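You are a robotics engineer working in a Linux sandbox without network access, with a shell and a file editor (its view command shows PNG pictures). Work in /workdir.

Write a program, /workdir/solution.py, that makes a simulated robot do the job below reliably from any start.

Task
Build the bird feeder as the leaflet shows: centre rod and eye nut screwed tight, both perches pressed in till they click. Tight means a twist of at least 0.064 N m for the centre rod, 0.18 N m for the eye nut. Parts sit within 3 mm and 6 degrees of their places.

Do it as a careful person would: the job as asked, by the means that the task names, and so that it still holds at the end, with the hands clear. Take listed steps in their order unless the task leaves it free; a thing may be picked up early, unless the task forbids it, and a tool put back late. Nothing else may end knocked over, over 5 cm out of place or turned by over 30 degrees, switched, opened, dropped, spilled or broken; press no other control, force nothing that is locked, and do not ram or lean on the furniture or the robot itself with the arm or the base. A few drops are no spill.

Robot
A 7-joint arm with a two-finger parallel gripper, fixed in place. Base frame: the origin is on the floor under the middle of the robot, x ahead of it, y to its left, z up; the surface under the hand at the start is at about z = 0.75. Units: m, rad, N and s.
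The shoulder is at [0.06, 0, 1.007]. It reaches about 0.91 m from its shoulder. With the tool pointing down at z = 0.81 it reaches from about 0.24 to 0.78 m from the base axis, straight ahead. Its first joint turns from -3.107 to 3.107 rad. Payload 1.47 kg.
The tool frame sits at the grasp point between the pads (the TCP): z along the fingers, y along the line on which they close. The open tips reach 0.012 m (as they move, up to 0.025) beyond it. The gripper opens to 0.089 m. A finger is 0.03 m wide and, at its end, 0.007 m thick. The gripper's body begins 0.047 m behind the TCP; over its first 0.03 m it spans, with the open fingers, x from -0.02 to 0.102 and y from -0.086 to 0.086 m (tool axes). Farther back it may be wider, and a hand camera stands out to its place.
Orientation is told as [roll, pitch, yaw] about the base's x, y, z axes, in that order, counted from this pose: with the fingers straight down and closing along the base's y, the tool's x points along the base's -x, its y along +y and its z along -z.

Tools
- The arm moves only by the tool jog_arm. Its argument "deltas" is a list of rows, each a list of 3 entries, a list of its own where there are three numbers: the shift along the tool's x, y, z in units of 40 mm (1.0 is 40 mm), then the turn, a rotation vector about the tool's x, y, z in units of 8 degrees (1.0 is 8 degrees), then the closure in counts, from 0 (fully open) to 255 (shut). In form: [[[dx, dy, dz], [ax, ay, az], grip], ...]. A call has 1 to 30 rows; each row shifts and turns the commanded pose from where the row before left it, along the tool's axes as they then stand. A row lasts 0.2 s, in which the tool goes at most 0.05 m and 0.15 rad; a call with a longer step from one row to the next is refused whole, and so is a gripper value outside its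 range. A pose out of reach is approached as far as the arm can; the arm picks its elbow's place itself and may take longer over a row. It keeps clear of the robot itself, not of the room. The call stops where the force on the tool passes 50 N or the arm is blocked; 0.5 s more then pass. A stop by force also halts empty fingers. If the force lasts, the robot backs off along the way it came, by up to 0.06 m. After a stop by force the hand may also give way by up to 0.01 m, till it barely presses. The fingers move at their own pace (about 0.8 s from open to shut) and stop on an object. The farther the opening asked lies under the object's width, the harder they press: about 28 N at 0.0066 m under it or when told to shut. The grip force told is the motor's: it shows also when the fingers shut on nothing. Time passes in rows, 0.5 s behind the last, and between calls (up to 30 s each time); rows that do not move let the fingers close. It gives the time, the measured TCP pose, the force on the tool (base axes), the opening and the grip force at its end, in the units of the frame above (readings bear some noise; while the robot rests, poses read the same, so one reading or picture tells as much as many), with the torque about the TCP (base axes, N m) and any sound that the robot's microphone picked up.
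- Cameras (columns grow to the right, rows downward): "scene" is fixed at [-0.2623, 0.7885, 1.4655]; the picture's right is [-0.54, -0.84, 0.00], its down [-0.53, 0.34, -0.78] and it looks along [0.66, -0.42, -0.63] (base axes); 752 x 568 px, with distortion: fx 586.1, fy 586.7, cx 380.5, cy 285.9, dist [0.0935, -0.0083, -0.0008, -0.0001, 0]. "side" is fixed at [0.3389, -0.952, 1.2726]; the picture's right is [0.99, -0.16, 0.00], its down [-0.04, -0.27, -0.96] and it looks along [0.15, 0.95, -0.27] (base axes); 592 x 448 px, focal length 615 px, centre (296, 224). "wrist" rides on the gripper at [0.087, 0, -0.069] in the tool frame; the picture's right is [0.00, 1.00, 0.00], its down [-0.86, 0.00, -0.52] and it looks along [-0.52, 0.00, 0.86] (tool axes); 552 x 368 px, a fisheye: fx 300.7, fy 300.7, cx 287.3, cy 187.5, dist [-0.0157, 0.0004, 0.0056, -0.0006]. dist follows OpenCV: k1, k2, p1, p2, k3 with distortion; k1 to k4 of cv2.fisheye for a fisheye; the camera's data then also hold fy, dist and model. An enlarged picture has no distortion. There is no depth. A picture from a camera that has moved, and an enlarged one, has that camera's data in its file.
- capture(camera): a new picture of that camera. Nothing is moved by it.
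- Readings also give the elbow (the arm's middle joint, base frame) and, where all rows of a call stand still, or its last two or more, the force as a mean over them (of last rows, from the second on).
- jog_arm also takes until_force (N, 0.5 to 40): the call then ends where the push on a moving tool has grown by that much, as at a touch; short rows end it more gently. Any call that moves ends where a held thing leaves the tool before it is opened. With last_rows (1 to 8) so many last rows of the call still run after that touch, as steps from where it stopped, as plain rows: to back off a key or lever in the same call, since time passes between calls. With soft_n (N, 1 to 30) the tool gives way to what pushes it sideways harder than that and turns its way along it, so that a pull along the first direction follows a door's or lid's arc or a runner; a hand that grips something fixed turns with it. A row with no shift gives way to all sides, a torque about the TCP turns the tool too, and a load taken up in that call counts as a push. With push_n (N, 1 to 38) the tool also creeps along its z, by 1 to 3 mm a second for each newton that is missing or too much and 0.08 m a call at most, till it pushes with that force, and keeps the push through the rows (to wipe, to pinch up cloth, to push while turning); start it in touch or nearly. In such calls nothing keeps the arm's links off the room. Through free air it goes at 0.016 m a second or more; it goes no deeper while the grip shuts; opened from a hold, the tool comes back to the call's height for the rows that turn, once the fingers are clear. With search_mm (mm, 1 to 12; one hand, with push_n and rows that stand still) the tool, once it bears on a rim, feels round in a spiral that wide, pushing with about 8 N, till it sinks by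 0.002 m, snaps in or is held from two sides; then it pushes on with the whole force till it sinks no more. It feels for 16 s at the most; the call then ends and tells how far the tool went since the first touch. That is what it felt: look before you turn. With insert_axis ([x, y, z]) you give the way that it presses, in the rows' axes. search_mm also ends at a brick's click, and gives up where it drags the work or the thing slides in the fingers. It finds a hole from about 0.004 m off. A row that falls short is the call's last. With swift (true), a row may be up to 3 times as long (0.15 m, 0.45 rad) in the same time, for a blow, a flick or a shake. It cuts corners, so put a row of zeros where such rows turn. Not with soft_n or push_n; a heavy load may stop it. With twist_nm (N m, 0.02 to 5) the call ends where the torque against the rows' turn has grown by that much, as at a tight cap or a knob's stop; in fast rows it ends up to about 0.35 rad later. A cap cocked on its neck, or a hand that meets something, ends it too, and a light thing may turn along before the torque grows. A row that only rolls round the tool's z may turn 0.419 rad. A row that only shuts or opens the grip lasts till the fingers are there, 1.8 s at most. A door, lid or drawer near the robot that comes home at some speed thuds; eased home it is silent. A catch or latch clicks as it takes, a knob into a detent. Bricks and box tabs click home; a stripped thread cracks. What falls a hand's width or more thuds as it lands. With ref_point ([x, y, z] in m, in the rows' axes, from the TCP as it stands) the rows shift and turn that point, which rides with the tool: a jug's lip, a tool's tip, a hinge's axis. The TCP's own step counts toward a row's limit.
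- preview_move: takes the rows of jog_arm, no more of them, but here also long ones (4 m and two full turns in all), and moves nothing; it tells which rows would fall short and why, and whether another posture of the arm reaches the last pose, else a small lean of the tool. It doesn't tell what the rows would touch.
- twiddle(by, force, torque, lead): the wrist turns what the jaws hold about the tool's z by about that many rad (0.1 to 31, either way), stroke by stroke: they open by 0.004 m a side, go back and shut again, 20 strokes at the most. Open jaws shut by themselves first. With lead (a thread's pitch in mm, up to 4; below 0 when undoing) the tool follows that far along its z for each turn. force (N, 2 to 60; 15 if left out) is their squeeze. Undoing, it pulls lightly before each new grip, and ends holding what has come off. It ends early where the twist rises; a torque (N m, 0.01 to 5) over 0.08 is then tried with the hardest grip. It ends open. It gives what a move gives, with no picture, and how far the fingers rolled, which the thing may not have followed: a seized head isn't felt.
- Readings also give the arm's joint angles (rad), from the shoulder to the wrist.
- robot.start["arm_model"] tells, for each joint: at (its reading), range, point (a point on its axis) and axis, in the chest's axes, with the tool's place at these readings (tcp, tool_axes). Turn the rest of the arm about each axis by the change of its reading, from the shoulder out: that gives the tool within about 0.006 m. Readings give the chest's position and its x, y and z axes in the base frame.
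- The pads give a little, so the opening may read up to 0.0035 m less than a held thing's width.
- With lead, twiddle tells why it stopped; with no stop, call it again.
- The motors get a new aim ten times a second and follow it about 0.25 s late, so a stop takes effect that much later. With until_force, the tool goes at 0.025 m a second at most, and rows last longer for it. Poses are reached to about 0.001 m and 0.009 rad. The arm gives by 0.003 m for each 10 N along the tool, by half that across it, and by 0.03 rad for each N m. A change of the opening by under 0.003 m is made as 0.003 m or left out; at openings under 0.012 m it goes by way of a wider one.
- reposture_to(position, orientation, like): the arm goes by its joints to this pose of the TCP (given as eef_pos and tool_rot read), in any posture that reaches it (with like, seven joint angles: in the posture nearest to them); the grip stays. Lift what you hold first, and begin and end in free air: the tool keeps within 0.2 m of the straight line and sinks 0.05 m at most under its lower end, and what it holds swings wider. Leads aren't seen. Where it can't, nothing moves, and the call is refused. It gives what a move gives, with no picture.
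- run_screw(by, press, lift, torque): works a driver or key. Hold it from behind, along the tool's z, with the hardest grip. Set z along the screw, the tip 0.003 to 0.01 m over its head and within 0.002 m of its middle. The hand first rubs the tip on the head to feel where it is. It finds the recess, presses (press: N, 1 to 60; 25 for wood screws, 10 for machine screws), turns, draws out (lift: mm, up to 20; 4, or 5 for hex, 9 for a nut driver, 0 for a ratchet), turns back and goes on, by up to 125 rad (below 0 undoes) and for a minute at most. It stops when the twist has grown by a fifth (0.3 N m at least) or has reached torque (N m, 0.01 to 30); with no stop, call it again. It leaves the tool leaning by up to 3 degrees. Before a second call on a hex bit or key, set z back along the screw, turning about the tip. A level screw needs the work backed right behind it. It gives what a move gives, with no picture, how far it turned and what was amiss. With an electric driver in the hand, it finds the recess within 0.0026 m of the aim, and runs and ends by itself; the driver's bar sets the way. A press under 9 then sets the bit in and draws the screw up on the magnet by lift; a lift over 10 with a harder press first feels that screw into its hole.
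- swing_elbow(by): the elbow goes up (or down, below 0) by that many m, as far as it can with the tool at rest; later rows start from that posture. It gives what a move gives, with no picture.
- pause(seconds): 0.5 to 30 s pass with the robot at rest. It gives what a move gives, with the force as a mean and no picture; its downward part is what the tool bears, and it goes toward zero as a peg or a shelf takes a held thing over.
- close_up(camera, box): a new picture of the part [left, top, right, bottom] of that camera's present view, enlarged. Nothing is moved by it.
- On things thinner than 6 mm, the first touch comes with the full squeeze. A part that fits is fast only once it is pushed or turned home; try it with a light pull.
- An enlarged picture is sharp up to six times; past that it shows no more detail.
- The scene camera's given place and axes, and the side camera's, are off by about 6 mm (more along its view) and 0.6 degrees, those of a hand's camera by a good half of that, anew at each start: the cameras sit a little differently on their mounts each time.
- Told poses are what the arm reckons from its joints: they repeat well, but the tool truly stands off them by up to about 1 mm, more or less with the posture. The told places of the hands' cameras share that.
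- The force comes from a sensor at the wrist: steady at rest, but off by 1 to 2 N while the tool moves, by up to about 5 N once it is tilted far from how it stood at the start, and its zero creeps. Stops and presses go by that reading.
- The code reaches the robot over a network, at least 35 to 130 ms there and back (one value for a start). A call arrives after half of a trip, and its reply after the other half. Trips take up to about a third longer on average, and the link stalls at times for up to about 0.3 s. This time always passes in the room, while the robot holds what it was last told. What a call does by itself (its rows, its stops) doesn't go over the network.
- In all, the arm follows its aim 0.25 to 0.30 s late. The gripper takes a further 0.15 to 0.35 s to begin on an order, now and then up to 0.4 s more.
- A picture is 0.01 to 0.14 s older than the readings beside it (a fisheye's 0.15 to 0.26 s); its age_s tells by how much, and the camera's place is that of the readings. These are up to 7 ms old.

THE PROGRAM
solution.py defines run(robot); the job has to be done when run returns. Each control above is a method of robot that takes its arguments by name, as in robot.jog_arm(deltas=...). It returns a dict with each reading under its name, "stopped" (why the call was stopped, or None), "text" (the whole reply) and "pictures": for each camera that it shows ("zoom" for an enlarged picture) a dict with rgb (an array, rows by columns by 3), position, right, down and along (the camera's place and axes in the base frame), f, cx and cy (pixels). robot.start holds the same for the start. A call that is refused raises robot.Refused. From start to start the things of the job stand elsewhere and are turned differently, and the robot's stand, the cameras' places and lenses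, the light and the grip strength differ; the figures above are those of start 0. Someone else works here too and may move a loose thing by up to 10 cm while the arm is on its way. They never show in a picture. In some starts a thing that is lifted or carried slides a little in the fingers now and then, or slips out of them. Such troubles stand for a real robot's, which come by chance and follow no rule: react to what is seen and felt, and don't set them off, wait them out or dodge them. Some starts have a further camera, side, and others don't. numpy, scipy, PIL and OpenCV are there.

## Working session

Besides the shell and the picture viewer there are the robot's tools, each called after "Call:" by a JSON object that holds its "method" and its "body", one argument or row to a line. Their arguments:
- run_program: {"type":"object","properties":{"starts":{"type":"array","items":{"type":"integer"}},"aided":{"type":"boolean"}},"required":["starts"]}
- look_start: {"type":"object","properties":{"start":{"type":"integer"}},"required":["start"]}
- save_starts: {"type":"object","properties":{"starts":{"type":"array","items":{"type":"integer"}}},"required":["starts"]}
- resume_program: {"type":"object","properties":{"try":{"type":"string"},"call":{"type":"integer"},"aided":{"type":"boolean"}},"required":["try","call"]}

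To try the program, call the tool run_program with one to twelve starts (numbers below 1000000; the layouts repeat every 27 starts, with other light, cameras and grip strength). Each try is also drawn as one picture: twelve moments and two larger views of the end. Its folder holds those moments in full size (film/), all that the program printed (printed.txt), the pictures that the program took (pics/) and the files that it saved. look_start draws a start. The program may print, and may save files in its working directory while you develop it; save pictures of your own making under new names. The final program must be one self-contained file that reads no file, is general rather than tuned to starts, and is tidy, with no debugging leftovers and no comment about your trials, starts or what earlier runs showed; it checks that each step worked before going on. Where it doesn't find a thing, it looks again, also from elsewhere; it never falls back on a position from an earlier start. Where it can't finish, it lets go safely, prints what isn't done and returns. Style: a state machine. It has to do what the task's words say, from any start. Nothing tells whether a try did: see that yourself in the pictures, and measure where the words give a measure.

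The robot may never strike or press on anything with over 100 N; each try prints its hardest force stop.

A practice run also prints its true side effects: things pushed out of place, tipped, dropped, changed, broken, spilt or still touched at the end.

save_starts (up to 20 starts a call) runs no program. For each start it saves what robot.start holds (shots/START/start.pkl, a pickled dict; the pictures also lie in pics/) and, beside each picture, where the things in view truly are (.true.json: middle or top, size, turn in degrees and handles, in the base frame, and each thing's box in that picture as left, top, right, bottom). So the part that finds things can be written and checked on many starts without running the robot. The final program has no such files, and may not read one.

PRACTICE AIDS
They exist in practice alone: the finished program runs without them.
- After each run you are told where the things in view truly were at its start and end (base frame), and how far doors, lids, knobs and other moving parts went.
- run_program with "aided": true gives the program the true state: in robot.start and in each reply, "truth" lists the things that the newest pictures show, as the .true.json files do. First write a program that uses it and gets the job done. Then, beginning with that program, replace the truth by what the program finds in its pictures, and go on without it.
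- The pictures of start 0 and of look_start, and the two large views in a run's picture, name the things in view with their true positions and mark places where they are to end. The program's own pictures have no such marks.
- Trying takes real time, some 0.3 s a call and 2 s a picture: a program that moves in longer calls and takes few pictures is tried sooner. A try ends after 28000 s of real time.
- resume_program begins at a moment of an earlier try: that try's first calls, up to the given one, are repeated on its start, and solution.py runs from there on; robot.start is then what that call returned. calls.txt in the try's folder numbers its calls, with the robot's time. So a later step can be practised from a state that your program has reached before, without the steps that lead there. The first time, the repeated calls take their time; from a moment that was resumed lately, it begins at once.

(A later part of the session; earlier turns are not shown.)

```bash
cd /workdir/dev; cat src/a_geometry.py src/d_arm.py
```

```text
"""Builds the bird feeder of the leaflet with one arm, a hand camera and a wrist force sensor.

Lengths are in mm and poses are 4 x 4 matrices; only the class Arm speaks the robot's units.
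"""
import collections
import contextlib
import functools
import itertools

import cv2
import numpy as np
from scipy.ndimage import gaussian_filter1d
from scipy.optimize import least_squares
from scipy.spatial import ConvexHull
from scipy.spatial.distance import cdist
from scipy.spatial.transform import Rotation

# ----------------------------------------------------------------------------------------------
# Geometry
# ----------------------------------------------------------------------------------------------
X, Y, Z = np.eye(3)
rad = np.radians
CHANCE = np.random.default_rng(0)


def unit(vector):
    return np.asarray(vector, float) / (np.linalg.norm(vector) + 1e-12)


def shift(x, y=None, z=None):
    pose = np.eye(4)
    pose[:3, 3] = x if y is None else (x, y, z)
    return pose


def turn(rotation_vector):
    pose = np.eye(4)
    pose[:3, :3] = cv2.Rodrigues(np.asarray(rotation_vector, float))[0]
    return pose


def frame(origin, y_axis, z_axis):
    """The pose with this origin and z axis whose y axis is nearest to y_axis."""
    pose = shift(origin)
    z_axis = unit(z_axis)
    x_axis = unit(np.cross(y_axis, z_axis))
    pose[:3, :3] = np.column_stack([x_axis, np.cross(z_axis, x_axis), z_axis])
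    return pose


def motion(six):
    """A small motion from three shifts and a rotation vector."""
    return shift(six[:3]) @ turn(six[3:])


def inverse(pose):
    result = np.eye(4)
    result[:3, :3] = pose[:3, :3].T
    result[:3, 3] = -pose[:3, :3].T @ pose[:3, 3]
    return result


def apply(pose, points):
    return np.asarray(points, float) @ pose[:3, :3].T + pose[:3, 3]


def rotation_vector(pose):
    return Rotation.from_matrix(pose[:3, :3]).as_rotvec()


def difference(a, b):
    """The motion, as six numbers in a's axes, that takes pose a to pose b."""
    step = inverse(a) @ b
    return np.concatenate([step[:3, 3], rotation_vector(step)])


def apart(a, b):
    """The distance and the angle between two poses."""
    six = difference(a, b)
    return np.linalg.norm(six[:3]), np.linalg.norm(six[3:])


def between(a, b, share):
    return a @ motion(difference(a, b) * share)


def steps(waypoints, length, angle):
    """The poses along straight lines through the waypoints, no farther apart than this length and angle."""
    path = [waypoints[0]]
    for start, goal in itertools.pairwise(waypoints):
        count = max(1, int(np.ceil(max(np.divide(apart(start, goal), (length, angle))) - 1e-6)))
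        path += [between(start, goal, (k + 1) / count) for k in range(count)]
    return path


def raised(pose, height):
    return shift(0, 0, height) @ pose


def backed(tool, distance):
    """A tool's pose drawn back along its pads, as steeply upward as they allow."""
    return shift(distance * unit(Z - tool[2, 1] * tool[:3, 1])) @ tool


def heading(vector):
    return np.arctan2(vector[1], vector[0])


def pointing(azimuth, slant):
    """The direction that is so far off straight down, towards an azimuth."""
    return np.array([np.cos(azimuth) * np.sin(slant), np.sin(azimuth) * np.sin(slant), -np.cos(slant)])


def about(point, rotation_vector):
    """A turn about a point."""
    return shift(point) @ turn(rotation_vector) @ shift(-np.asarray(point, float))


def angle_between(a, b):
    return np.arccos(np.clip(unit(a) @ unit(b), -1, 1))


def ring(centre, radius, axis=Z, count=24):
    angles = np.arange(count) * 2 * np.pi / count
    axes = frame(centre, Y if abs(axis[1]) < 0.9 else X, axis)
    return apply(axes, np.column_stack([np.cos(angles), np.sin(angles), 0 * angles]) * radius)


def rectangle(x, y, z, length, width):
    signs = np.array([(-1, -1, 0), (1, -1, 0), (1, 1, 0), (-1, 1, 0)])
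    return signs * (length / 2, width / 2, 0) + (x, y, z)


def ball(centre, radius):
    return np.concatenate([ring(centre, radius, axis, 8) for axis in (X, Y, Z)])


def along_lines(counts):
    """For points spread along lines, so many on each: the index of each point's line, and its share of the way."""
    counts = np.clip(counts, 1, 150).astype(int)
    shares = np.concatenate([(np.arange(count) + 0.5) / count for count in counts])
    return np.repeat(np.arange(len(counts)), counts), shares[:, None]


def spread_evenly(weights, count):
    """So many indices, each standing for an equal share of the weights."""
    sums = np.cumsum(weights, dtype=float)
    return np.searchsorted(sums, (np.arange(count) + 0.5) / count * sums[-1])


def turned(turns, vectors):
    """Each vector after its own rotation matrix."""
    return (turns @ vectors[..., None])[..., 0]


def random_turns(sizes):
    """Rotation matrices, from rotation vectors that scatter by these sizes."""
    return Rotation.from_rotvec(CHANCE.normal(size=sizes.shape) * sizes).as_matrix()


def within(points, low, high, margin):
    margin = max(margin, 0)
    return points[((points > low - margin) & (points < high + margin)).all(1)]


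class Solid:
    """A convex body."""

    def __init__(self, corners):
        hull = ConvexHull(corners)
        self.corners = hull.points[hull.vertices]
        planes = np.unique(hull.equations.round(5), axis=0)
        self.normals, self.offsets = planes[:, :3], planes[:, 3]
        self.low, self.high = self.corners.min(0), self.corners.max(0)
        self.centre = (self.low + self.high) / 2
        self.radius = np.linalg.norm(self.corners - self.centre, axis=1).max()
        self.edges = [hull.points[np.delete(face, k)]
                      for index, face in enumerate(hull.simplices) for k, other in enumerate(hull.neighbors[index])
                      if index < other and hull.equations[index, :3] @ hull.equations[other, :3] < 0.9999]

    def distance(self, points):
        """A lower bound of the distance of points, negative inside."""
        return (points @ self.normals.T + self.offsets).max(1)

    def entry(self, eye, points, skin):
        """At which share of the way from the eye to each point the body, grown by skin, is met; else at 1."""
        start = self.normals @ eye + self.offsets - skin
        slope = (points - eye) @ self.normals.T
        cut = -start / np.where(np.abs(slope) < 1e-9, 1e-9, slope)
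        enter = np.where(slope <= -1e-9, cut, 0).max(1)
        leave = np.minimum(np.where(slope > -1e-9, cut, 1).min(1), 1)
        return np.where(enter < leave, enter, 1)


class Shape:
    """A rigid thing: convex solids, and the straight and round outlines that a camera sees."""

    def __init__(self):
        self.solids, self.lines, self.tubes = [], [], []

    def loop(self, points):
        self.lines += list(zip(points, np.roll(points, -1, axis=0)))
        return self

    def hull(self, *corners):
        self.solids.append(Solid(np.concatenate(corners)))
        return self

    def prism(self, outline, sweep, drawn=True):
        outline = np.asarray(outline, float)
        if drawn:
            self.loop(outline).loop(outline + sweep)
            self.lines += list(zip(outline, outline + sweep))
        return self.hull(outline, outline + sweep)

    def box(self, x, y, z, length, width, height, drawn=True):
        return self.prism(rectangle(x, y, z, length, width), height * Z, drawn)

    def cylinder(self, a, b, radius, ends=True):
        a, b = np.asarray(a, float), np.asarray(b, float)
        self.tubes.append((a, b, radius))
        if ends:
            self.loop(ring(a, radius, unit(b - a), 32)).loop(ring(b, radius, unit(b - a), 32))
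        return self.prism(ring(a, radius, unit(b - a), 16 if radius > 5 else 8), b - a, drawn=False)

    def corners(self):
        return np.concatenate([solid.corners for solid in self.solids])

    def bounds(self):
        return self.corners.min(0), self.corners.max(0)

    @property
    def centre(self):
        return np.mean(self.bounds, axis=0)

    @property
    def radius(self):
        return np.linalg.norm(np.ptp(self.bounds, axis=0)) / 2

    def cloud(self):
        """Points along the edges of the solids."""
        return np.concatenate([np.linspace(a, b, int(np.linalg.norm(b - a) / 2.5) + 2)
                               for solid in self.solids for a, b in solid.edges])

    def distance(self, points, limit):
        """The least distance of the points, counted up to the limit."""
        points = within(points, *self.bounds, limit)
        for solid in self.solids if len(points) else ():
            near = within(points, solid.low, solid.high, limit)
            if len(near):
                limit = min(limit, solid.distance(near).min())
        return limit

    def room(self, other, pose, limit):
        """The distance to another shape that stands at this pose, counted up to the limit."""
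        corners = apply(pose, other.corners)
        if (corners.min(0) > self.bounds[1] + limit).any() or (corners.max(0) < self.bounds[0] - limit).any():
            return limit
        limit = self.distance(apply(pose, other.cloud), limit)
        return other.distance(apply(inverse(pose), self.cloud), limit) if limit > 0 else limit

    def entry(self, eye, points, skin=0.0):
        shares = np.ones(len(points))
        rays = points - eye
        rays /= np.linalg.norm(rays, axis=1, keepdims=True)
        for solid in self.solids:
            way = solid.centre - eye
            near = way @ way - (rays @ way) ** 2 < (solid.radius + 2 * abs(skin)) ** 2
            if near.any():
                shares[near] = np.minimum(shares[near], solid.entry(eye, points[near], skin))
        return shares

    def outline(self, eye):
        """The lines of the shape with the flanks of its tubes, as seen from the eye."""
        lines = list(self.lines)
        for a, b, radius in self.tubes:
            axis = unit(b - a)
            out = eye - a - axis * ((eye - a) @ axis)
            lean = min(radius / (np.linalg.norm(out) + 1e-9), 1.0)
            if lean < 0.8:
                for side in (-1, 1):
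                    flank = lean * unit(out) + side * np.sqrt(1 - lean ** 2) * np.cross(axis, unit(out))
                    lines.append((a + radius * flank, b + radius * flank))
        return np.array(lines, float)


def first_hit(things, eye, points, skin=0.0):
    """At which share of the way from the eye to each point the first of these shapes, in their poses, is met."""
    shares = np.ones(len(points))
    for shape, pose in things:
        back = inverse(pose)
        shares = np.minimum(shares, shape.entry(apply(back, eye), apply(back, points), skin))
    return shares


# ----------------------------------------------------------------------------------------------
# The arm
# ----------------------------------------------------------------------------------------------
class Setback(Exception):
    """A step did not go as planned."""


class Lost(Setback):
    """A part is not where it was thought to be."""


class Short(Setback):
    """The arm has fallen short of its aim, without touching anything."""


class Refusal(Setback):
    """The robot has refused a call, and nothing has moved."""


class Kinematics:
    """The arm's joint model, for telling which poses it reaches and how the wrist has to turn."""

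    def __init__(self, start):
        model = start["arm_model"]
        chest = shift(np.array(start["chest position"]) * 1000)
        chest[:3, :3] = np.array(start["chest axes"]).T
        self.zero = np.array(model["at"])
        self.low, self.high = np.array(model["range"]).T
        self.points = apply(chest, np.array(model["point"]) * 1000)
        self.axes = np.array([unit(chest[:3, :3] @ axis) for axis in model["axis"]])
        self.tool = chest @ frame(np.array(model["tcp"]) * 1000, *model["tool_axes"][1:])

    def forward(self, joints):
        """The tool's pose, and how it moves with each joint."""
        pose = np.eye(4)
        points, axes = np.empty((2, 7, 3))
        for k in range(7):
            points[k], axes[k] = apply(pose, self.points[k]), pose[:3, :3] @ self.axes[k]
            step = turn(self.axes[k] * (joints[k] - self.zero[k]))
            step[:3, 3] = self.points[k] - step[:3, :3] @ self.points[k]
            pose = pose @ step
        pose = pose @ self.tool
        return pose, np.vstack([np.cross(axes, pose[:3, 3] - points).T / 300, axes.T])

    def solve(self, pose, seed=None):
        """Joint angles with the elbow up that reach the pose with room to spare, or None."""
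        if seed is None:
            bearing = heading(pose[:3, 3] - 250 * pose[:3, 2] - self.points[0])
            seed = np.array([bearing, 0.4, 0, 1.5, 0, 1.1, 0])
            seed[6] = rotation_vector(inverse(self.forward(seed)[0]) @ pose)[2]
        joints = np.array(seed, float)
        moving = [0, 1, 3, 4, 5, 6]
        for _ in range(30):
            now, slopes = self.forward(joints)
            error = np.concatenate([(pose - now)[:3, 3] / 300, cv2.Rodrigues(pose[:3, :3] @ now[:3, :3].T)[0][:, 0]])
            if np.linalg.norm(error) < 1e-3:
                joints[6] = (joints[6] + np.pi) % (2 * np.pi) - np.pi
                roomy = (joints > self.low + 0.1).all() and (joints < self.high - 0.1).all()
                return joints if roomy and joints[3] > 0.6 and abs(joints[4]) < 2.0 else None
            slopes = slopes[:, moving]
            step = np.linalg.solve(slopes.T @ slopes + 1e-3 * np.eye(6), slopes.T @ error)
            joints[moving] += step * min(1.0, 0.5 / np.abs(step).max())
        return None


class Arm:
    """Moves the tool to poses and keeps the newest readings."""

    ROW_SHIFT, ROW_TURN, ROWS = 40.0, rad(8), 30

    def __init__(self, robot):
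        self.robot = robot
        self.reply = robot.start
        self.kinematics = Kinematics(robot.start)
        self.aim = self.pose
        self.closure = 0
        self.still = True
        self.snapped = False

    @property
    def pose(self):
        pose = shift(np.array(self.reply["eef_pos"]) * 1000)
        pose[:3, :3] = Rotation.from_euler("xyz", self.reply["tool_rot"]).as_matrix()
        return pose @ DOWN

    @property
    def gap(self):
        return self.reply["finger_gap"] * 1000

    @property
    def force(self):
        return np.array(self.reply.get("mean force", self.reply["wrist_force"]))

    @property
    def twist(self):
        return np.array(self.reply["moment"]) @ self.pose[:3, 2]

    @property
    def joints(self):
        return np.array(self.reply["joint angles"])

    def body(self):
        """The upper arm, the forearm and the hand, as shapes with their poses."""
        shoulder, elbow = self.kinematics.points[0], np.array(self.reply["elbow"]) * 1000
        links = Shape().cylinder(shoulder, elbow, 65).cylinder(elbow, apply(self.pose, -290 * Z), 70)
        return [(links, np.eye(4)), (hand_shape(round(self.gap)), self.pose)]

    def call(self, control, **arguments):
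        try:
            self.reply = getattr(self.robot, control)(**arguments)
        except self.robot.Refused as refusal:
            raise Refusal(f"{control} was refused: {refusal}") from refusal
        heard = " ".join(line for line in self.reply["text"].splitlines() if line.startswith("heard"))
        self.snapped |= "snap" in heard or "click" in heard
        if heard: trace(heard)
        if "left the tool" in (self.reply["stopped"] or ""):
            self.aim, self.still = self.pose, False
            raise Lost("it slipped out of the fingers")
        return self.reply["stopped"]

    def follow(self, waypoints, step=35.0, swing=0.13, **options):
        """Goes straight from waypoint to waypoint. Returns why it stopped early, or None."""
        path = steps([self.aim, *waypoints], step, swing)
        for first in range(0, len(path) - 1, self.ROWS):
            piece = path[first:first + self.ROWS + 1]
            moves = [difference(a, b) for a, b in itertools.pairwise(piece)]
            rows = [[(move[:3] / self.ROW_SHIFT).tolist(), (move[3:] / self.ROW_TURN).tolist(), self.closure]
                    for move in moves]
            stopped = self.call("jog_arm", deltas=rows, **options)
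            self.aim = piece[-1]
            self.still = apart(piece[-2], piece[-1])[0] + 100 * apart(piece[-2], piece[-1])[1] < 0.1
            if stopped:
                self.aim = self.nearest_on(piece)
                return stopped
        return None

    def nearest_on(self, path):
        """Where on a path that was cut short the commanded pose has stayed."""
        pose = self.pose
        poses = [between(a, b, share) for a, b in itertools.pairwise(path) for share in np.linspace(0, 1, 21)]
        nearest = min(poses, key=lambda other: np.dot(apart(pose, other), (1, 100)))
        return nearest if np.dot(apart(pose, nearest), (1, 100)) < 4 else pose

    def move(self, *waypoints, step=35.0, **options):
        """Goes through free air."""
        stopped = self.follow(waypoints, step, **options)
        if stopped:
            raise Setback(f"the arm was stopped: {stopped}")
        distance, angle = apart(self.pose, self.aim)
        if distance > 1.5 or angle > 0.014:
            self.aim = self.pose
            if self.follow(waypoints[-1:], step, **options) or apart(self.pose, waypoints[-1])[0] > 4:
                self.aim = self.pose
                raise Short("the arm does not reach its aim")

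    def over(self, pose, height, way=raised):
        """The pose so high over this one, or as high as the arm reaches."""
        while height > 0 and self.kinematics.solve(way(pose, height)) is None:
            height -= 5 if height < 40 else 15
        return way(pose, max(height, 0))

    def rise(self, height, way=raised):
        self.move(self.over(self.aim, height, way), step=6)

    def rest(self, rows=2, **options):
        return self.follow([self.aim] * rows, **options)

    def calm(self):
        """Lets the arm come to rest, for a picture or a reading."""
        if not self.still:
            self.rest(2)

    def trim(self):
        """Takes the measured pose as the commanded one; only in free air."""
        self.calm()
        self.aim = self.pose

    def feel_for_hole(self, reach):
        """Presses down and feels round in a spiral till what is held sinks in."""
        self.call("jog_arm", deltas=[[[0, 0, 0], [0, 0, 0], self.closure]] * 3, push_n=10, search_mm=reach,
                  insert_axis=(-self.pose[2, :3]).tolist())
        self.aim = self.pose

    def set_gap(self, gap):
        self.closure = int(np.clip(round(255 * (1 - gap / WIDE_OPEN)), 0, 255))
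        self.rest(1)

    def reposture(self, joints):
        """Goes by the joints to these angles. Says whether the robot would."""
        pose = self.kinematics.forward(joints)[0]
        try:
            stopped = self.call("reposture_to", position=(pose[:3, 3] / 1000).tolist(), like=joints.tolist(),
                                orientation=Rotation.from_matrix((pose @ DOWN)[:3, :3]).as_euler("xyz").tolist())
        except Refusal as refusal:
            trace("NOTE refused", refusal)
            return False
        self.aim, self.still = self.pose, False
        if stopped:
            raise Setback(f"the arm was stopped: {stopped}")
        return True

    def untwist(self):
        """Brings an elbow that has drifted aside back over the arm, with the tool staying where it is."""
        pose = self.aim
        while abs(self.joints[2]) > 0.4:
            twist = self.joints[2]
            seed = self.joints - np.clip(twist, -0.5, 0.5) * np.array([-1, 0, 1, 0, 0, 0, 0])
            joints = self.kinematics.solve(pose, seed)
            if joints is None or abs(joints - self.joints).max() > 1.2 or joints[1] < min(self.joints[1], 0) - 0.1:
                return
            if not self.reposture(joints) or abs(self.joints[2]) > abs(twist) - 0.1:
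                return

    def route(self, start, goal):
        """A straight way on which the tool turns as the joints allow."""
        first, last = self.kinematics.solve(start), self.kinematics.solve(goal)
        if last is None:
            raise Setback("a pose is out of reach")
        first = self.joints if first is None else first
        first[6] += 2 * np.pi * round((self.joints[6] - first[6]) / (2 * np.pi)) * (start is self.aim)
        count = int(max(apart(start, goal)[0] / 35, np.abs(last - first)[4:].max() / 0.12)) + 1
        way = []
        for share in np.arange(1, count) / count:
            pose = self.kinematics.forward(first + share * (last - first))[0]
            pose[:3, 3] = start[:3, 3] + share * (goal - start)[:3, 3]
            way.append(pose)
        return way + [goal]
```

```bash
cd /workdir/dev; cat src/f_world.py src/g_eyes.py
```

```text
# ----------------------------------------------------------------------------------------------
# The bench, and ways across it
# ----------------------------------------------------------------------------------------------
class Relief:
    """A map of how high things stand, which errs on the low side near their edges."""

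    CELL, REACH = 3, np.array([600, 360])

    def __init__(self, board, things):
        self.board = board
        cells = np.stack(np.meshgrid(*[np.arange(-reach, reach, self.CELL) for reach in self.REACH], TABLE_TOP), -1)
        shares = first_hit(things, apply(board, 1e5 * Z), apply(board, cells.reshape(-1, 3))).reshape(cells.shape[:2])
        self.map = cv2.erode(board[2, 3] + TABLE_TOP + (1 - shares) * 1e5, np.ones((3, 3), np.uint8))

    def heights(self, points):
        local = apply(inverse(self.board), points)[..., :2]
        cells = (np.clip(local + self.REACH, 0, 2 * self.REACH - self.CELL) / self.CELL + 0.5).astype(int)
        return self.map[cells[..., 1], cells[..., 0]]


class Bench:
    """What is known of the things before the robot."""

    HEIGHT = 762.0

    def __init__(self):
        self.board = self.leaflet = None
        self.drift = np.eye(4)
        self.parts = kit()

    def pose(self, part):
        return self.board @ part.pose

    def note(self, part, pose):
        part.pose = inverse(self.board) @ pose

    def follow_floor(self, pose):
        """Moves the board's frame along with the floor, which has some play, while all that is not on it stays."""
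        back = inverse(pose) @ self.board
        self.board = pose
        self.drift, self.leaflet = back @ self.drift, None if self.leaflet is None else back @ self.leaflet
        for part in self.parts:
            part.rack = None if part.rack is None else back @ part.rack
            if part.pose is not None and not part.near(part.pose, part.place):
                part.pose = back @ part.pose

    def things(self, *skipped):
        """Shapes with their poses in the base frame."""
        if self.board is None:
            return []
        things = [(shape, self.board if shape is FLOOR else self.board @ self.drift)
                  for shape in (BOARD, FLOOR, FITTINGS) if shape not in skipped]
        things += [(part.shape, self.pose(part)) for part in self.parts
                   if part.pose is not None and part not in skipped]
        return things + ([] if self.leaflet is None else [(LEAFLET, self.board @ self.leaflet)])

    @property
    def level(self):
        return self.HEIGHT if self.board is None else self.board[2, 3]

    def holds(self, points):
        """Whether points lie on the board or so near it that a part may be there."""
        local = apply(inverse(self.board), points)
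        return (np.abs(local[..., 0]) < 560) & (np.abs(local[..., 1] - 45) < 295)

    def coloured(self, colour):
        """The shapes that have a colour."""
        shapes = [part.shape for part in self.parts if part.kind.colour == colour]
        return shapes + {"wood": [FLOOR], "grey": [FITTINGS], "blue": [FITTINGS]}.get(colour, [])

    def ground(self, point):
        """The height of the surface under a point."""
        x, y, _ = apply(inverse(self.board), point)
        top = FLOOR_TOP if abs(x) < 120 and abs(y) < 95 else 0 if abs(x) < 410 and abs(y + 5) < 165 else TABLE_TOP
        return self.level + top

    def laid_flat(self, kind, pose):
        """A part's pose on the surface under it, in the resting pose that is nearest."""
        up = max(((pose @ twin)[:3, :3] @ rest[2, :3] for twin in kind.twins for rest in kind.rests), key=Z.dot)
        centre = apply(pose, kind.shape.centre)
        pose = about(centre, unit(np.cross(up, Z)) * angle_between(up, Z)) @ pose
        return raised(pose, self.ground(centre) - apply(pose, kind.shape.corners)[:, 2].min())

    def room(self, shape, pose, things, limit, table=True):
        """How far a shape stays from the things and the table, counted up to the limit."""
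        if table:
            limit = min(limit, apply(pose, shape.corners)[:, 2].min() - self.level - TABLE_TOP)
        back = inverse(pose)
        for other, place in things:
            if limit <= 0:
                break
            limit = shape.room(other, back @ place, limit)
        return limit


class Pilot:
    """Takes the hand, and what it holds, across the bench."""

    CLEARANCES = (65.0, 100.0, 175.0, 235.0)

    def __init__(self, arm, bench):
        self.arm, self.bench = arm, bench
        self.load, self.held = None, None

    def bodies(self):
        """The shapes that ride with the tool, with their poses in its frame."""
        bodies = [(hand_shape(round(self.arm.gap)), np.eye(4))]
        return bodies + ([] if self.load is None else [(self.load.shape, self.held)])

    def room(self, tool, limit=15.0):
        things = self.bench.things(self.load)
        for shape, pose in self.bodies():
            limit = self.bench.room(shape, tool @ pose, things, limit)
        return limit

    def is_free(self, way):
        """Whether a way keeps its distance from all things, but for straight above its ends."""
        poses = steps(way, 12.0, 0.12)
        gone = np.cumsum([0] + [np.linalg.norm((b - a)[:2, 3]) + 100 * apart(a, b)[1]
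                                for a, b in itertools.pairwise(poses)])
        first, last = (min(self.room(pose), 4) - 1.5 for pose in (poses[0], poses[-1]))
        needs = np.minimum(12.0, np.minimum(first + 0.2 * gone, last + 0.2 * (gone[-1] - gone)))
        return all(self.room(pose, need + 0.1) >= need for pose, need in zip(poses, needs) if need > 0)

    def overhead(self, pose, clearance):
        """A pose above this one with all that the arm carries so high over the board, if the arm reaches it."""
        lowest = min(apply(pose @ place, shape.corners)[:, 2].min() for shape, place in self.bodies())
        return self.arm.over(pose, self.bench.level + clearance - lowest)

    def ways(self, start, goal):
        if np.linalg.norm((goal - start)[:2, 3]) < 50 and apart(start, goal)[1] < 0.5:
            yield [goal]
        across = self.arm.route(start, goal)
        for clearance in self.CLEARANCES[self.load is None:]:
            yield [self.overhead(pose, clearance) for pose in [start, *across]] + [goal]
        middle = shift(np.append(400 * unit((start + goal)[:2, 3]), self.bench.level + 300))
        for turned in (start, goal):
            middle[:3, :3] = turned[:3, :3]
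            if self.arm.kinematics.solve(middle) is not None:
                across = self.arm.route(start, middle) + self.arm.route(middle, goal)
                yield [self.overhead(pose, self.CLEARANCES[2]) for pose in [start, *across]] + [goal]

    def can_stand(self, tool, room):
        return self.arm.kinematics.solve(tool) is not None and self.room(tool, room) >= room

    def open_to(self, gap):
        """Sets the opening of the empty fingers, higher up if they have no room for it here."""
        arm, things, height = self.arm, self.bench.things(), 0
        hands = [hand_shape(round(opening)) for opening in np.linspace(arm.gap, gap, 4)[1:]]
        while height < 120 and any(self.bench.room(hand, raised(arm.aim, height), things, 3) < 3 for hand in hands):
            height += 20
        if height:
            arm.rise(height)
        arm.set_gap(gap)

    def straighten(self):
        """Untwists the arm; where its shoulder has turned over, by way of a pose with the upper arm upright."""
        arm, pose = self.arm, self.arm.aim
        arm.untwist()
        plain = arm.kinematics.solve(pose) if abs(arm.joints[2]) > 0.9 else None
        if plain is not None:
            upright = np.array([plain[0], 0.15, 0, 1.55, 0, 1.44, plain[6]])
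            there = [arm.kinematics.forward(joints)[0] for joints in np.linspace(arm.joints, upright, 10)]
            trace("NOTE turned over", arm.joints, upright)
            if self.is_free(there + arm.route(there[-1], pose)) and arm.reposture(upright):
                trace("upright", arm.joints)
                arm.move(*arm.route(arm.aim, pose))
                trace("back", arm.joints)

    def travel(self, goal):
        start = self.arm.aim
        for way in self.ways(start, goal):
            if self.is_free([start, *way]):
                if len(way) > 1 and self.room(way[-2], 20) >= 20:
                    self.arm.move(*way[:-1])
                    self.straighten()
                    way = way[-1:]
                return self.arm.move(*way)
        raise Setback("there is no free way")


# ----------------------------------------------------------------------------------------------
# The cameras
# ----------------------------------------------------------------------------------------------
class Eyes:
    """Takes pictures with the hand camera, whose true place on its mount it works out, and with the fixed ones."""

    def __init__(self, robot, arm, bench, pilot):
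        self.robot, self.arm, self.bench, self.pilot = robot, arm, bench, pilot
        self.lenses = robot.start["pictures"]
        self.mount = inverse(arm.pose) @ View(self.lenses["wrist"]).pose
        self.correction = np.eye(4)
        self.fixed = {name: View(picture) for name, picture in self.lenses.items() if name != "wrist"}

    def hand_view(self, picture):
        fingers = Shape()
        fingers.solids = hand_shape(round(self.arm.gap)).solids[:12]
        picture = {**picture, "position": apply(self.arm.pose, self.mount[:3, 3]) / 1000}
        return View(picture, self.correction, [(fingers, self.arm.pose)])

    def wide(self):
        self.arm.calm()
        return self.hand_view(self.robot.capture(camera="wrist")["pictures"]["wrist"])

    def enlarged(self, camera, pixels, margin):
        """An enlarged picture of the part of a camera's view that holds these pixels."""
        size = np.array(self.lenses[camera]["rgb"].shape[1::-1])
        low, high = np.clip([pixels.min(0) - margin, pixels.max(0) + margin], 0, size)
        half = np.maximum((high - low) / 2, 46)
        middle = np.clip((low + high) / 2, half, size - half)
        box = np.concatenate([middle - half, middle + half]).round().astype(int).tolist()
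        return self.robot.close_up(camera=camera, box=box)["pictures"]["zoom"]

    def close(self, points, margin=8):
        """An enlarged picture of these points from the hand camera."""
        self.arm.calm()
        lens = self.lenses["wrist"]
        local = apply(inverse(self.arm.pose @ self.mount), points)
        sideways = np.linalg.norm(local[:, :2], axis=1, keepdims=True) + 1e-9
        pixels = local[:, :2] / sideways * np.arctan2(sideways, local[:, 2:]) * lens["f"] + (lens["cx"], lens["cy"])
        return self.hand_view(self.enlarged("wrist", pixels, margin))

    def from_the_room(self, points=None):
        """Pictures from the fixed cameras, whole or enlarged round the points."""
        self.arm.calm()
        views = []
        for camera, whole in self.fixed.items():
            if points is None:
                picture = self.robot.capture(camera=camera)["pictures"][camera]
            else:
                picture = self.enlarged(camera, whole.project(points), 12)
            views.append(View(picture, inverse(whole.told) @ whole.pose, self.arm.body()))
        return views

    def standpoint(self, target, distance, azimuth, slant):
        """The tool's pose with the camera looking at a target, towards an azimuth and so far off the vertical."""
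        along = pointing(azimuth, slant)
        return frame(target - distance * along, pointing(azimuth, slant + np.pi / 2), along) @ inverse(self.mount)

    def go_to_see(self, target, distance, azimuth, slant, most=180):
        """Brings the camera before a target, as near to the wanted direction as the arm can. Says whether it could."""
        veers = [veer for veer in (0, 15, -15, 30, -30, 50, -50, 75, -75, 110, -110, 180) if abs(veer) <= most]
        choices = itertools.product(veers, (0, -15, 15, 30), (0, 60))
        for veer, dip, back in sorted(choices, key=lambda c: abs(c[0]) + 1.5 * abs(c[1]) + 0.5 * c[2]):
            tool = self.standpoint(target, distance + back, azimuth + rad(veer), slant + rad(dip))
            if self.pilot.can_stand(tool, 25):
                with contextlib.suppress(Short):
                    self.pilot.travel(tool)
                    return True
                break
        return False

    def look_at(self, centre, shape, azimuth, slant, most=180):
        """A close picture, in a list, of a shape with its middle at this point; no picture if the arm can't."""
        if self.go_to_see(centre, 190 + 1.3 * shape.radius, azimuth, slant, most):
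            return [self.close(ball(centre, shape.radius + 8), 4)]
        return []

    def look_round(self, centre, shape, count=2):
        """Close pictures of a shape from above and from one or two sides."""
        return joined(self.look_at(centre, shape, heading(centre) + rad(azimuth), rad(slant))
                      for azimuth, slant in ((140, 10), (220, 38), (110, 40))[:count])

    def floor_in(self, view):
        """The floor as one picture shows it; it is looked for anew if it is not plainly about where it was."""
        board, doubt = self.bench.board, (8, 8, 10, 1, 1, 1.5)
        seen = fit(FLOOR, board, [view], doubt)
        found = None if seen.share > 0.85 else find_floor([view], board[2, 3])
        if found is None:
            return seen
        return fit(FLOOR, min(found, found @ HALF_TURN, key=lambda pose: apart(pose, board)[1]), [view], doubt)

    def calibrate(self, views, height_known):
        """Fits the board's pose and the camera's place on its mount to pictures of the floor from all round.

        Returns by how much the pictures still disagree.
        """
        start = self.bench.board
        spread = np.array([30, 30, 0.1 if height_known else 30, 0.002, 0.002, 0.1, 4, 4, 8, 0.008, 0.008, 0.008])
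        sights = [(view, self.floor_in(view)) for view in views]
        trace("shares", [round(float(seen.share), 2) for _, seen in sights])
        marks = FLOOR.corners[FLOOR.corners[:, 2] > 1]
        sights = [(view, apply(inverse(view.pose) @ seen.pose, marks)) for view, seen in sights if seen.share > 0.75]
        if len(sights) < 3:
            raise Setback("the floor is not seen well enough")

        def misses(guess):
            errors = []
            for view, found in sights:
                expected = apply(inverse(view.told @ motion(guess[6:])) @ start @ motion(guess[:6]), marks)
                errors.append((expected[:, :2] * found[:, 2:] / expected[:, 2:] - found[:, :2]).ravel() / 0.3)
            return np.concatenate([*errors, guess / spread])

        best = least_squares(misses, np.zeros(12), x_scale=spread, loss="soft_l1").x
        best = least_squares(misses, best, x_scale=spread, loss="cauchy").x
        self.bench.board, self.correction = start @ motion(best[:6]), motion(best[6:])
        for view in views:
            view.pose = view.told @ self.correction
        return 0.3 * np.median(np.abs(misses(best)[:-12]))

    def go_over(self, x):
        """Brings the camera high over the board, so far along it. Says whether it could."""
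        board = self.bench.board
        return self.go_to_see(apply(board, x * X), 380, heading(-board[:3, 1]), 0)

    def set_right(self, whole, view):
        """Moves a fixed camera so that its picture shows the floor where it is. Says whether it shows it plainly."""
        board, others = self.bench.board, self.bench.things(FLOOR, BOARD)
        starts = [shift(view.pose[:3, :2] @ aside) @ board for aside in itertools.product((0, -10, 10), repeat=2)]
        seen = max((fit(FLOOR, start, [view], (14, 14, 10, 0.5, 0.5, 0.7), others) for start in starts), key=support)
        trace("room", whole.eye, seen.share, seen.length, deg6(difference(board, seen.pose)))
        plain = seen.share > 0.8 and seen.length > 100
        if plain:
            whole.pose = whole.told @ inverse(view.told) @ board @ inverse(seen.pose) @ view.pose
        return plain

    def calibrate_room(self):
        """Sets the fixed cameras right, with the arm out of their way, and does without those that see no floor."""
        unsure = set(self.fixed)
        for end in (None, -330, 330):
            if unsure and (end is None or self.go_over(end)):
                views = self.from_the_room(apply(self.bench.board, FLOOR.corners))
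                unsure = {camera for (camera, whole), view in zip(self.fixed.items(), views)
                          if camera in unsure and not self.set_right(whole, view)}
        self.fixed = {camera: whole for camera, whole in self.fixed.items() if camera not in unsure}

    def show_to_room(self):
        """Holds what is in the fingers up, with its face to a fixed camera, if the arm can."""
        for whole, place, veer, lean in itertools.product(
                self.fixed.values(), ((0, -60, 230), (0, -60, 280), (0, 0, 280)), rad([0, 25, -25]), rad([25, 10])):
            spot = apply(self.bench.board, place)
            azimuth = heading(whole.eye - spot) + veer
            face = pointing(azimuth, lean + np.pi / 2)
            tool = frame(spot, face * np.copysign(1, face @ self.arm.aim[:3, 1]), pointing(azimuth, lean))
            if whole.shows(whole.project(ball(spot, 90))).all() and self.pilot.can_stand(tool, 20):
                return self.pilot.travel(tool)
```

```bash
cd /workdir/dev; sed -n 1,380p src/i_build.py
```

```text
# ----------------------------------------------------------------------------------------------
# The job, as a state machine: each state does one step, checks it and returns the next state
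# ----------------------------------------------------------------------------------------------
class Builder:
    PATIENCE = 30
    TROUBLES = (Setback, ValueError, IndexError)

    def __init__(self, robot):
        self.arm, self.bench = Arm(robot), Bench()
        self.pilot, self.planner = Pilot(self.arm, self.bench), Planner(self.arm, self.bench)
        self.eyes = Eyes(robot, self.arm, self.bench, self.pilot)
        self.views = [View(picture) for picture in robot.start["pictures"].values()]
        self.part = self.plan = self.target = self.wall = self.trouble = None
        self.tries = self.misses = self.measures = self.pushes = self.strokes = 0
        self.slack = 0.0

    def work(self, state):
        while state:
            on_state(self, state)
            try:
                state = state()
            except self.TROUBLES as trouble:
                trace("SETBACK", trouble if isinstance(trouble, Setback) else traceback.format_exc()[-900:])
                self.tell(trouble)
                self.trouble = trouble
                self.tries += 1
                state = self.recover if self.tries < self.PATIENCE else self.give_up

    def tell(self, news):
        print(f"{(self.part.name if self.part else 'feeder floor').capitalize()}: {news}.")

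    # ---- getting to know the bench ----

    def find_board(self):
        """Finds the feeder floor in the pictures at hand, else in new ones from all over the table."""
        bench = self.bench
        bench.board = None
        board = find_floor(self.views, bench.level)
        for bearing in rad([0, 45, -45, 90, -90]):
            spot = (450 * np.cos(bearing), 450 * np.sin(bearing), bench.level)
            if board is None and self.eyes.go_to_see(spot, 450, bearing + np.pi, 0):
                board = find_floor([self.eyes.wide()], bench.level)
        if board is None:
            self.views = self.eyes.from_the_room()
            raise Setback("the feeder floor is not to be seen")
        bench.board = board if board[:3, 1] @ board[:3, 3] > 0 else board @ HALF_TURN
        return self.calibrate

    def calibrate(self):
        """Looks at the floor from all round, to learn how the hand camera sits."""
        board, self.views = self.bench.board, []
        ahead, way_round = heading(board[:3, 3]), 1 if self.arm.joints[6] < 0 else -1
        for azimuth, slant in rad([(40, 31), (110, 10), (180, 25), (250, 42), (320, 15)]):
            if self.eyes.go_to_see(apply(board, FLOOR_TOP * Z), 330, ahead - way_round * azimuth, slant):
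                self.views.append(self.eyes.close(apply(board, FLOOR.corners), 20))
        self.eyes.calibrate(self.views, height_known=False)
        return self.touch_floor

    def touch_floor(self):
        """Feels the height of the floor with the tips of the shut fingers."""
        arm, bench = self.arm, self.bench
        tools = [bench.board @ shift(x, -50, FLOOR_TOP + tip_depth(0)) @ yaw @ DOWN
                 for x in (92, -92) for yaw in turns_about(Z, 4)]
        tools = [tool for tool in tools if self.pilot.can_stand(raised(tool, 20), 6)]
        if not tools:
            raise Setback("the floor is out of reach")
        tool = min(tools, key=lambda tool: apart(arm.aim, tool)[1])
        self.pilot.open_to(0)
        self.pilot.travel(raised(tool, 20))
        arm.trim()
        touched = arm.follow([raised(tool, -18)], step=1.3, until_force=2)
        bench.board = raised(bench.board, (arm.pose - tool)[2, 3])
        arm.rise(30)
        miss = self.eyes.calibrate(self.views, height_known=True)
        trace("calibrated", miss, bench.board[:3, 3], deg6(difference(UPRIGHT, self.eyes.correction)))
        if not touched or miss > 0.28:
            raise Setback("the floor is not where it was seen")
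        self.pilot.open_to(WIDE_OPEN)
        return self.survey

    def overview(self):
        """Pictures of the whole board from above."""
        return [self.eyes.close(apply(self.bench.board, rectangle(x, 10, 0, 480, 480)), 0)
                for x in (-330, -110, 110, 330) if self.eyes.go_over(x)]

    def find(self, part, views, near=None):
        """Notes where the pictures, or closer looks at what they hint at, show a part. Says whether they do."""
        tried = []
        for find in Hunt(part, views, self.bench).finds(near):
            centre = apply(find.pose, part.shape.centre)
            trace("find", part.name, centre, find.merit, find.fullness, find.share)
            if len(tried) < 3 and all(np.linalg.norm(centre - other) > 25 for other in tried):
                tried.append(centre)
                pose = find.pose if find.fullness > 0.4 and find.share > 0.6 else self.look_closely(part, find.pose)
                if pose is not None:
                    self.bench.note(part, pose)
                    return True
        return False

    def look_closely(self, part, pose):
        """The pose in which close looks show a part that lies about here, or None."""
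        centre = apply(pose, part.shape.centre)
        self.views = self.eyes.look_round(centre, part.shape, 2 if part.rack is None else 3)
        if not self.views:
            return None
        finds = Hunt(part, self.views, self.bench).finds(centre, [pose])
        trace("close", [(round(float(f.merit)), round(float(f.fullness), 2), round(float(f.share), 2)) for f in finds[:3]])
        best = finds[0]
        sure = best.seated or best.fullness > 0.2 and best.share > 0.45 or best.fullness > 0.8 and best.share > 0.3
        return best.pose if sure else None

    def survey(self):
        """Sees which way round the board lies, and where the leaflet and the loose parts are."""
        bench, views = self.bench, self.overview()
        racks = [fit(FITTINGS, bench.board @ way, views, (2, 2, 0.5, 0.1, 0.1, 0.5)) for way in (UPRIGHT, HALF_TURN)]
        trace("racks", [round(float(r.share), 2) for r in racks])
        if abs(racks[1].share - racks[0].share) < 0.05:
            raise Setback("the racks are not to be made out")
        if racks[1].share > racks[0].share:
            bench.board = bench.board @ HALF_TURN
        self.eyes.calibrate_room()
        bench.leaflet = find_leaflet(views + self.eyes.from_the_room()[:1], bench.board, bench.things())
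        trace("leaflet", None if bench.leaflet is None else bench.leaflet[:3, 3])
        for part in sorted(bench.parts, key=lambda part: -np.ptp(part.shape.bounds, axis=0).prod()):
            if part.pose is None:
                self.find(part, views)
        return self.choose

    # ---- fetching a part ----

    def choose(self):
        """Goes on to the next step of the leaflet."""
        part = next((part for part in self.bench.parts if not part.fitted), None)
        if part is None:
            return self.inspect
        self.part, self.plan, self.tries, self.misses, self.strokes = part, None, 0, 0, 0
        return self.search if part.pose is None else self.locate

    def search(self):
        """Looks for the part round where it was last, then over the whole bench."""
        part, bench, eyes = self.part, self.bench, self.eyes
        self.pilot.open_to(WIDE_OPEN)
        if part.pose is not None:
            point = apply(bench.board, apply(part.pose, part.shape.centre) * (1, 1, 0))
            views = [eyes.close(ball(point, 170), 0) for azimuth, slant in rad([(180, 0), (125, 35), (235, 35)])
                     if eyes.go_to_see(point, 370, heading(point) + azimuth + 0.3 * CHANCE.normal(), slant)]
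            if self.find(part, views, point):
                return self.locate
        if self.find(part, self.overview()) or self.find(part, eyes.from_the_room()):
            return self.locate
        self.tries += 4
        raise Lost("it is not to be seen")

    def fit_in_seat(self, part, pose, spread, others):
        """How the newest pictures show a part near a pose in its seat, where a pane may have sunk at one end."""
        poses = [pose] + [pose @ about(53.5 * end * X, -rad(6) * end * Y) for end in SIDES if part.kind is PANE]
        fits = [fit(part.shape, pose, self.views, spread, others, shift(part.shape.centre)) for pose in poses]
        return max(fits, key=lambda seen: seen.share + 0.1 * (seen is fits[0]))

    def look_in_seat(self, part):
        """A part's pose, if a close look shows it about where it is thought to be in a seat; else None."""
        pose, others = self.bench.pose(part), self.bench.things(part, BOARD)
        centre = apply(pose, part.shape.centre)
        self.views = self.eyes.look_round(centre, part.shape)
        seen = fit(part.shape, pose, self.views, (2.5, 2.5, 0.3, 0.05, 0.05, 1), others, inverse(pose) @ shift(centre))
        loose = self.fit_in_seat(part, pose, (3, 3, 4, part.sway, 3, 3), others)
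        trace("seen at", seen.share, loose.share, deg6(difference(seen.pose, loose.pose)))
        buried = apply(loose.pose, part.shape.corners)[:, 2].min() < self.bench.level - 2
        if part.near(part.pose, part.place) or loose.share > seen.share + 0.12 and not buried:
            seen = loose
        return seen.pose if seen.share > 0.45 else None

    def locate(self):
        """Takes a close look at where the part is thought to be. A grip after which it has toppled counts as failed."""
        part, bench = self.part, self.bench
        pose = bench.pose(part)
        seated = part.seated(part.pose)
        seen = self.look_in_seat(part) if seated else self.look_closely(part, pose)
        if seen is None:
            raise Lost("it is not where it was")
        show(self.views, part.shape, seen, bench.things(part))
        trace("moved", deg6(difference(pose, seen)), true_at(self, seen))
        bench.note(part, seen)
        distance, angle = part.kind.error(seen, pose)
        if self.plan and np.sin(angle) > 0.35:
            part.fumbled.append(self.plan.grip.pose)
        if distance > 12 + part.shape.radius / 4:
            raise Setback("it has moved")
        if part.kind is CUP or part.kind is GABLE and not seated:
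            bench.note(part, self.right_way_round(seen))
        if part.sits() and part.fast:
            part.fitted = True
            return self.choose
        return self.press if part.kind is PERCH and part.engaged() else self.take

    def right_way_round(self, pose):
        """The pose of a cup or a gable wall with its hollows on the right side, after more looks if need be."""
        kind, others = self.part.kind, self.bench.things(self.part)
        right = read_mark(kind.mark, pose, self.views, others)
        for side in SIDES:
            if right is None:
                azimuth = heading(side * pose[:3, :3] @ kind.mark.facing)
                views = self.eyes.look_at(apply(pose, kind.shape.centre), kind.shape, azimuth, rad(52), 30)
                right = read_mark(kind.mark, pose, self.views + views, others)
        return pose if right is None else right

    def adopt(self, plan):
        self.plan, self.target = plan, inverse(self.bench.board) @ plan.put.pose

    def take(self):
        """Has a last look from just above the part, and grips it."""
        part, bench, arm = self.part, self.bench, self.arm
        self.tries += 1
        if self.tries >= self.PATIENCE:
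            raise Setback("it does not come to its place")
        plan = self.planner.plan(part)
        if plan is None:
            return self.shove
        trace("plan", plan.cost, plan.final, plan.grip.spare, plan.grip.width, np.array(plan.grip.point), plan.grip.pose[:3, 2], np.degrees(apart(plan.grip.skew, UPRIGHT)[1]), plan.take.pose[2, :3], plan.put.pose[2, :3])
        self.adopt(plan)
        self.measures = self.pushes = 0
        pose, grip, others = plan.take.pose, plan.grip.skew @ plan.grip.pose, bench.things(part)
        part.fumbled.append(plan.grip.pose)
        self.pilot.open_to(plan.take.opening)
        self.pilot.travel(backed(pose @ grip, Planner.HOVER))
        arm.trim()
        view = self.eyes.close(apply(pose, part.shape.corners), 14)
        level = inverse(pose) @ shift(apply(pose, part.shape.centre))
        seen = fit(part.shape, pose, [view], (2, 2, 0.3, 0.2, 0.2, 2), others, level)
        show([view], part.shape, seen.pose, others)
        trace("hover", seen.share, deg6(difference(pose @ level, seen.pose @ level)))
        if seen.share < 0.35:
            part.fumbled.pop()
            raise Setback("it has moved")
        tool = fit(part.shape, pose, [view, *self.views], (1, 1, 0.3, 0.1, 0.1, 1), others, level, False).pose @ grip
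        scraping = plan.grip.spare and bench.room(hand_shape(round(plan.grip.width)), tool, others, 2) < 1.6
        stopped = arm.follow([backed(tool, Planner.HOVER - 8), backed(tool, -1.2 * scraping)], step=5, until_force=5)
        if stopped and apart(arm.pose, tool)[0] > 2.5:
            raise Setback("the fingers met something")
        arm.set_gap(0)
        trace("gap", arm.gap, arm.force, deg6(difference(tool, arm.pose)), stopped)
        if not self.grips_it():
            raise (Lost if arm.gap < 1 else Setback)("the fingers did not get it")
        part.fast = False
        self.pilot.held = inverse(plan.grip.pose @ motion(difference(tool, arm.pose) * (1, 0, 1, 0, 1, 0)))
        if part.twist and part.engaged():
            return self.screw
        self.pilot.load, arm.snapped = part, False
        return self.lift

    def shove(self):
        """Pushes a part that offers no grip to a freer place, with the shut fingers."""
        part, arm = self.part, self.arm
        if part.seated(part.pose):
            raise Setback("the fingers can't get at it")
        tool, way = self.planner.shove(part)
        part.visited.append(apply(self.bench.pose(part), part.shape.centre))
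        trace("NOTE shove", way @ self.bench.board[:3, :3], tool[:3, 2], apply(inverse(self.bench.board) @ tool, tip_depth(0) * Z))
        self.pilot.open_to(0)
        self.pilot.travel(raised(tool, 30))
        arm.trim()
        if arm.follow([raised(tool, 6), raised(tool, -1.5)], step=2, until_force=2):
            if (arm.pose - tool)[2, 3] > 2.5:
                raise Setback("the fingers met something")
            arm.move(raised(arm.aim, 0.6))
        arm.follow([shift(way) @ arm.aim], step=4, until_force=6)
        trace("shoved", arm.force, arm.reply["stopped"])
        back = shift(-6 * unit(way)) @ arm.aim
        self.bench.note(part, shift((back - tool)[:3, 3] * (1, 1, 0)) @ self.bench.pose(part))
        arm.move(back)
        arm.rise(30)
        self.pilot.open_to(WIDE_OPEN)
        return self.locate

    def lift(self):
        """Lifts the part a little, and sets it down again for a new grip if it has slid or swung far."""
        part, arm = self.part, self.arm
        start = arm.aim
        arm.rise(25, backed)
        if not self.holding():
            raise Lost("it slipped out of the fingers")
        slide = self.slide_seen()
        if np.linalg.norm(slide * (1, 1, 1, 0, 30, 0)) > 10 and len(part.fumbled) < 6:
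            trace("NOTE put back")
            arm.follow([start], step=2.5, until_force=3)
            self.let_go(self.plan.take.opening)
            return self.locate
        part.fumbled.pop()
        return self.carry

    def grips_it(self):
        width = self.plan.grip.width
        return max(width - 3.5, 0.8) < self.arm.gap < width + 3

    def holding(self):
        return self.pilot.load is not None and self.grips_it()

    def tool_for(self, pose):
        """The tool's pose with the held part at this pose on the board."""
        return self.bench.board @ pose @ inverse(self.pilot.held)

    def tool_at(self, height):
        """The tool's pose with the held part so high over its target."""
        return self.tool_for(raised(self.target, height))

    def height(self):
        """How high the held part is over its target."""
        centre = self.part.shape.centre
        return (apply(self.arm.pose @ self.pilot.held, centre) - apply(self.bench.board @ self.target, centre))[2]

    def carry(self):
        """Brings the part over its place, or over the spot where it is to be set down for another grip."""
        goal = self.tool_at(self.part.rim + 15 if self.plan.final else 22)
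        self.pilot.travel(self.arm.over(goal, 20))
        if not self.holding():
            raise Lost("it slipped out of the fingers")
        if self.arm.follow([goal], step=5, until_force=5):
            raise Setback("it meets something on its way down")
        return self.line_up

    def poke(self, pose):
        """Lowers the held part over a pose till it touches. Returns how high it has stayed."""
        self.arm.rise(18 - self.height())
        free = self.guide([raised(pose, 18), raised(pose, -8)], 2.5, step=1.5)
        self.state("poke")
        if free and self.height() > 6:
            raise Setback("the arm does not get it down")
        return self.height()

    def feel_for_slot(self):
        """Pokes with one corner, to both sides in turn, and rights the part where it goes in plainly deeper.

        Where the corner sinks only a little, the part is also tried turned about it.
        """
        shape, heights = self.part.shape, {}
        tilt = about(shape.centre, 4 / shape.bounds[1][2] * Y)
        for aside in sorted(np.linspace(-4.8, 4.8, 17), key=abs):
            heights[aside] = self.poke(self.target @ shift(aside * Y) @ tilt)
            best = min(heights, key=heights.get)
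            deep = max(5, max(heights.values()) - 4.5)
            if heights[best] < max(5, max(heights.values()) - 1.7):
                straight = self.target @ shift(best * Y)
                corner = min(apply(straight @ tilt, shape.corners), key=Z.dot)
                for twist in rad([0, 3, -3, 6, -6]):
                    pose = about(corner, twist * Z) @ straight
                    if (heights[best] if best == aside and twist == 0 else self.poke(pose @ tilt)) < deep:
                        self.guide([raised(pose, self.height()), raised(pose, -8)], 2.5, step=1.5)
                        self.state(f"righted {twist}")
                        return
                del heights[best]
        raise Setback("it does not find the slot")

    def set_down(self):
        """Sets the part down for another grip."""
        if apart(self.plan.settled, self.plan.put.pose)[1] > 0.01:
            self.feel_for_slot()
        else:
            self.poke(self.target)
        self.bench.note(self.part, self.plan.settled)
        self.part.visited.append(apply(self.plan.settled, self.part.shape.centre))
        self.let_go(self.plan.put.opening)
        return self.locate

    def see_floor(self, views, others):
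        """Notes where the floor has got to between its fences."""
        for spread in ((1.5, 1.5, 0.2, 0.05, 0.05, 0.5), (8, 8, 5, 2, 2, 2)):
            floor = fit(FLOOR, self.bench.board, views, spread, others)
            trace("floor", floor.share, floor.length, deg6(difference(self.bench.board, floor.pose)))
            if floor.share > 0.72 and floor.length > 50:
                return self.bench.follow_floor(floor.pose)

    def slide_seen(self):
        """How all cameras see the part to have slid along the pads and turned on them, as a motion at the pads."""
        part, held, tool = self.part, self.pilot.held, self.arm.pose
        corners = apply(tool @ held, part.shape.corners)
        corners = np.concatenate([corners, corners - 15 * Z])
        self.views = [view.reduced(2.5 * np.linalg.norm(corners.mean(0) - view.eye))
                      for view in [self.eyes.close(corners, 16), *self.eyes.from_the_room(corners)]]
        down, others = unit(tool[2, :3] * (-1, 0, -1)), self.bench.things(part, BOARD)
        pads = inverse(held) @ PADS
```

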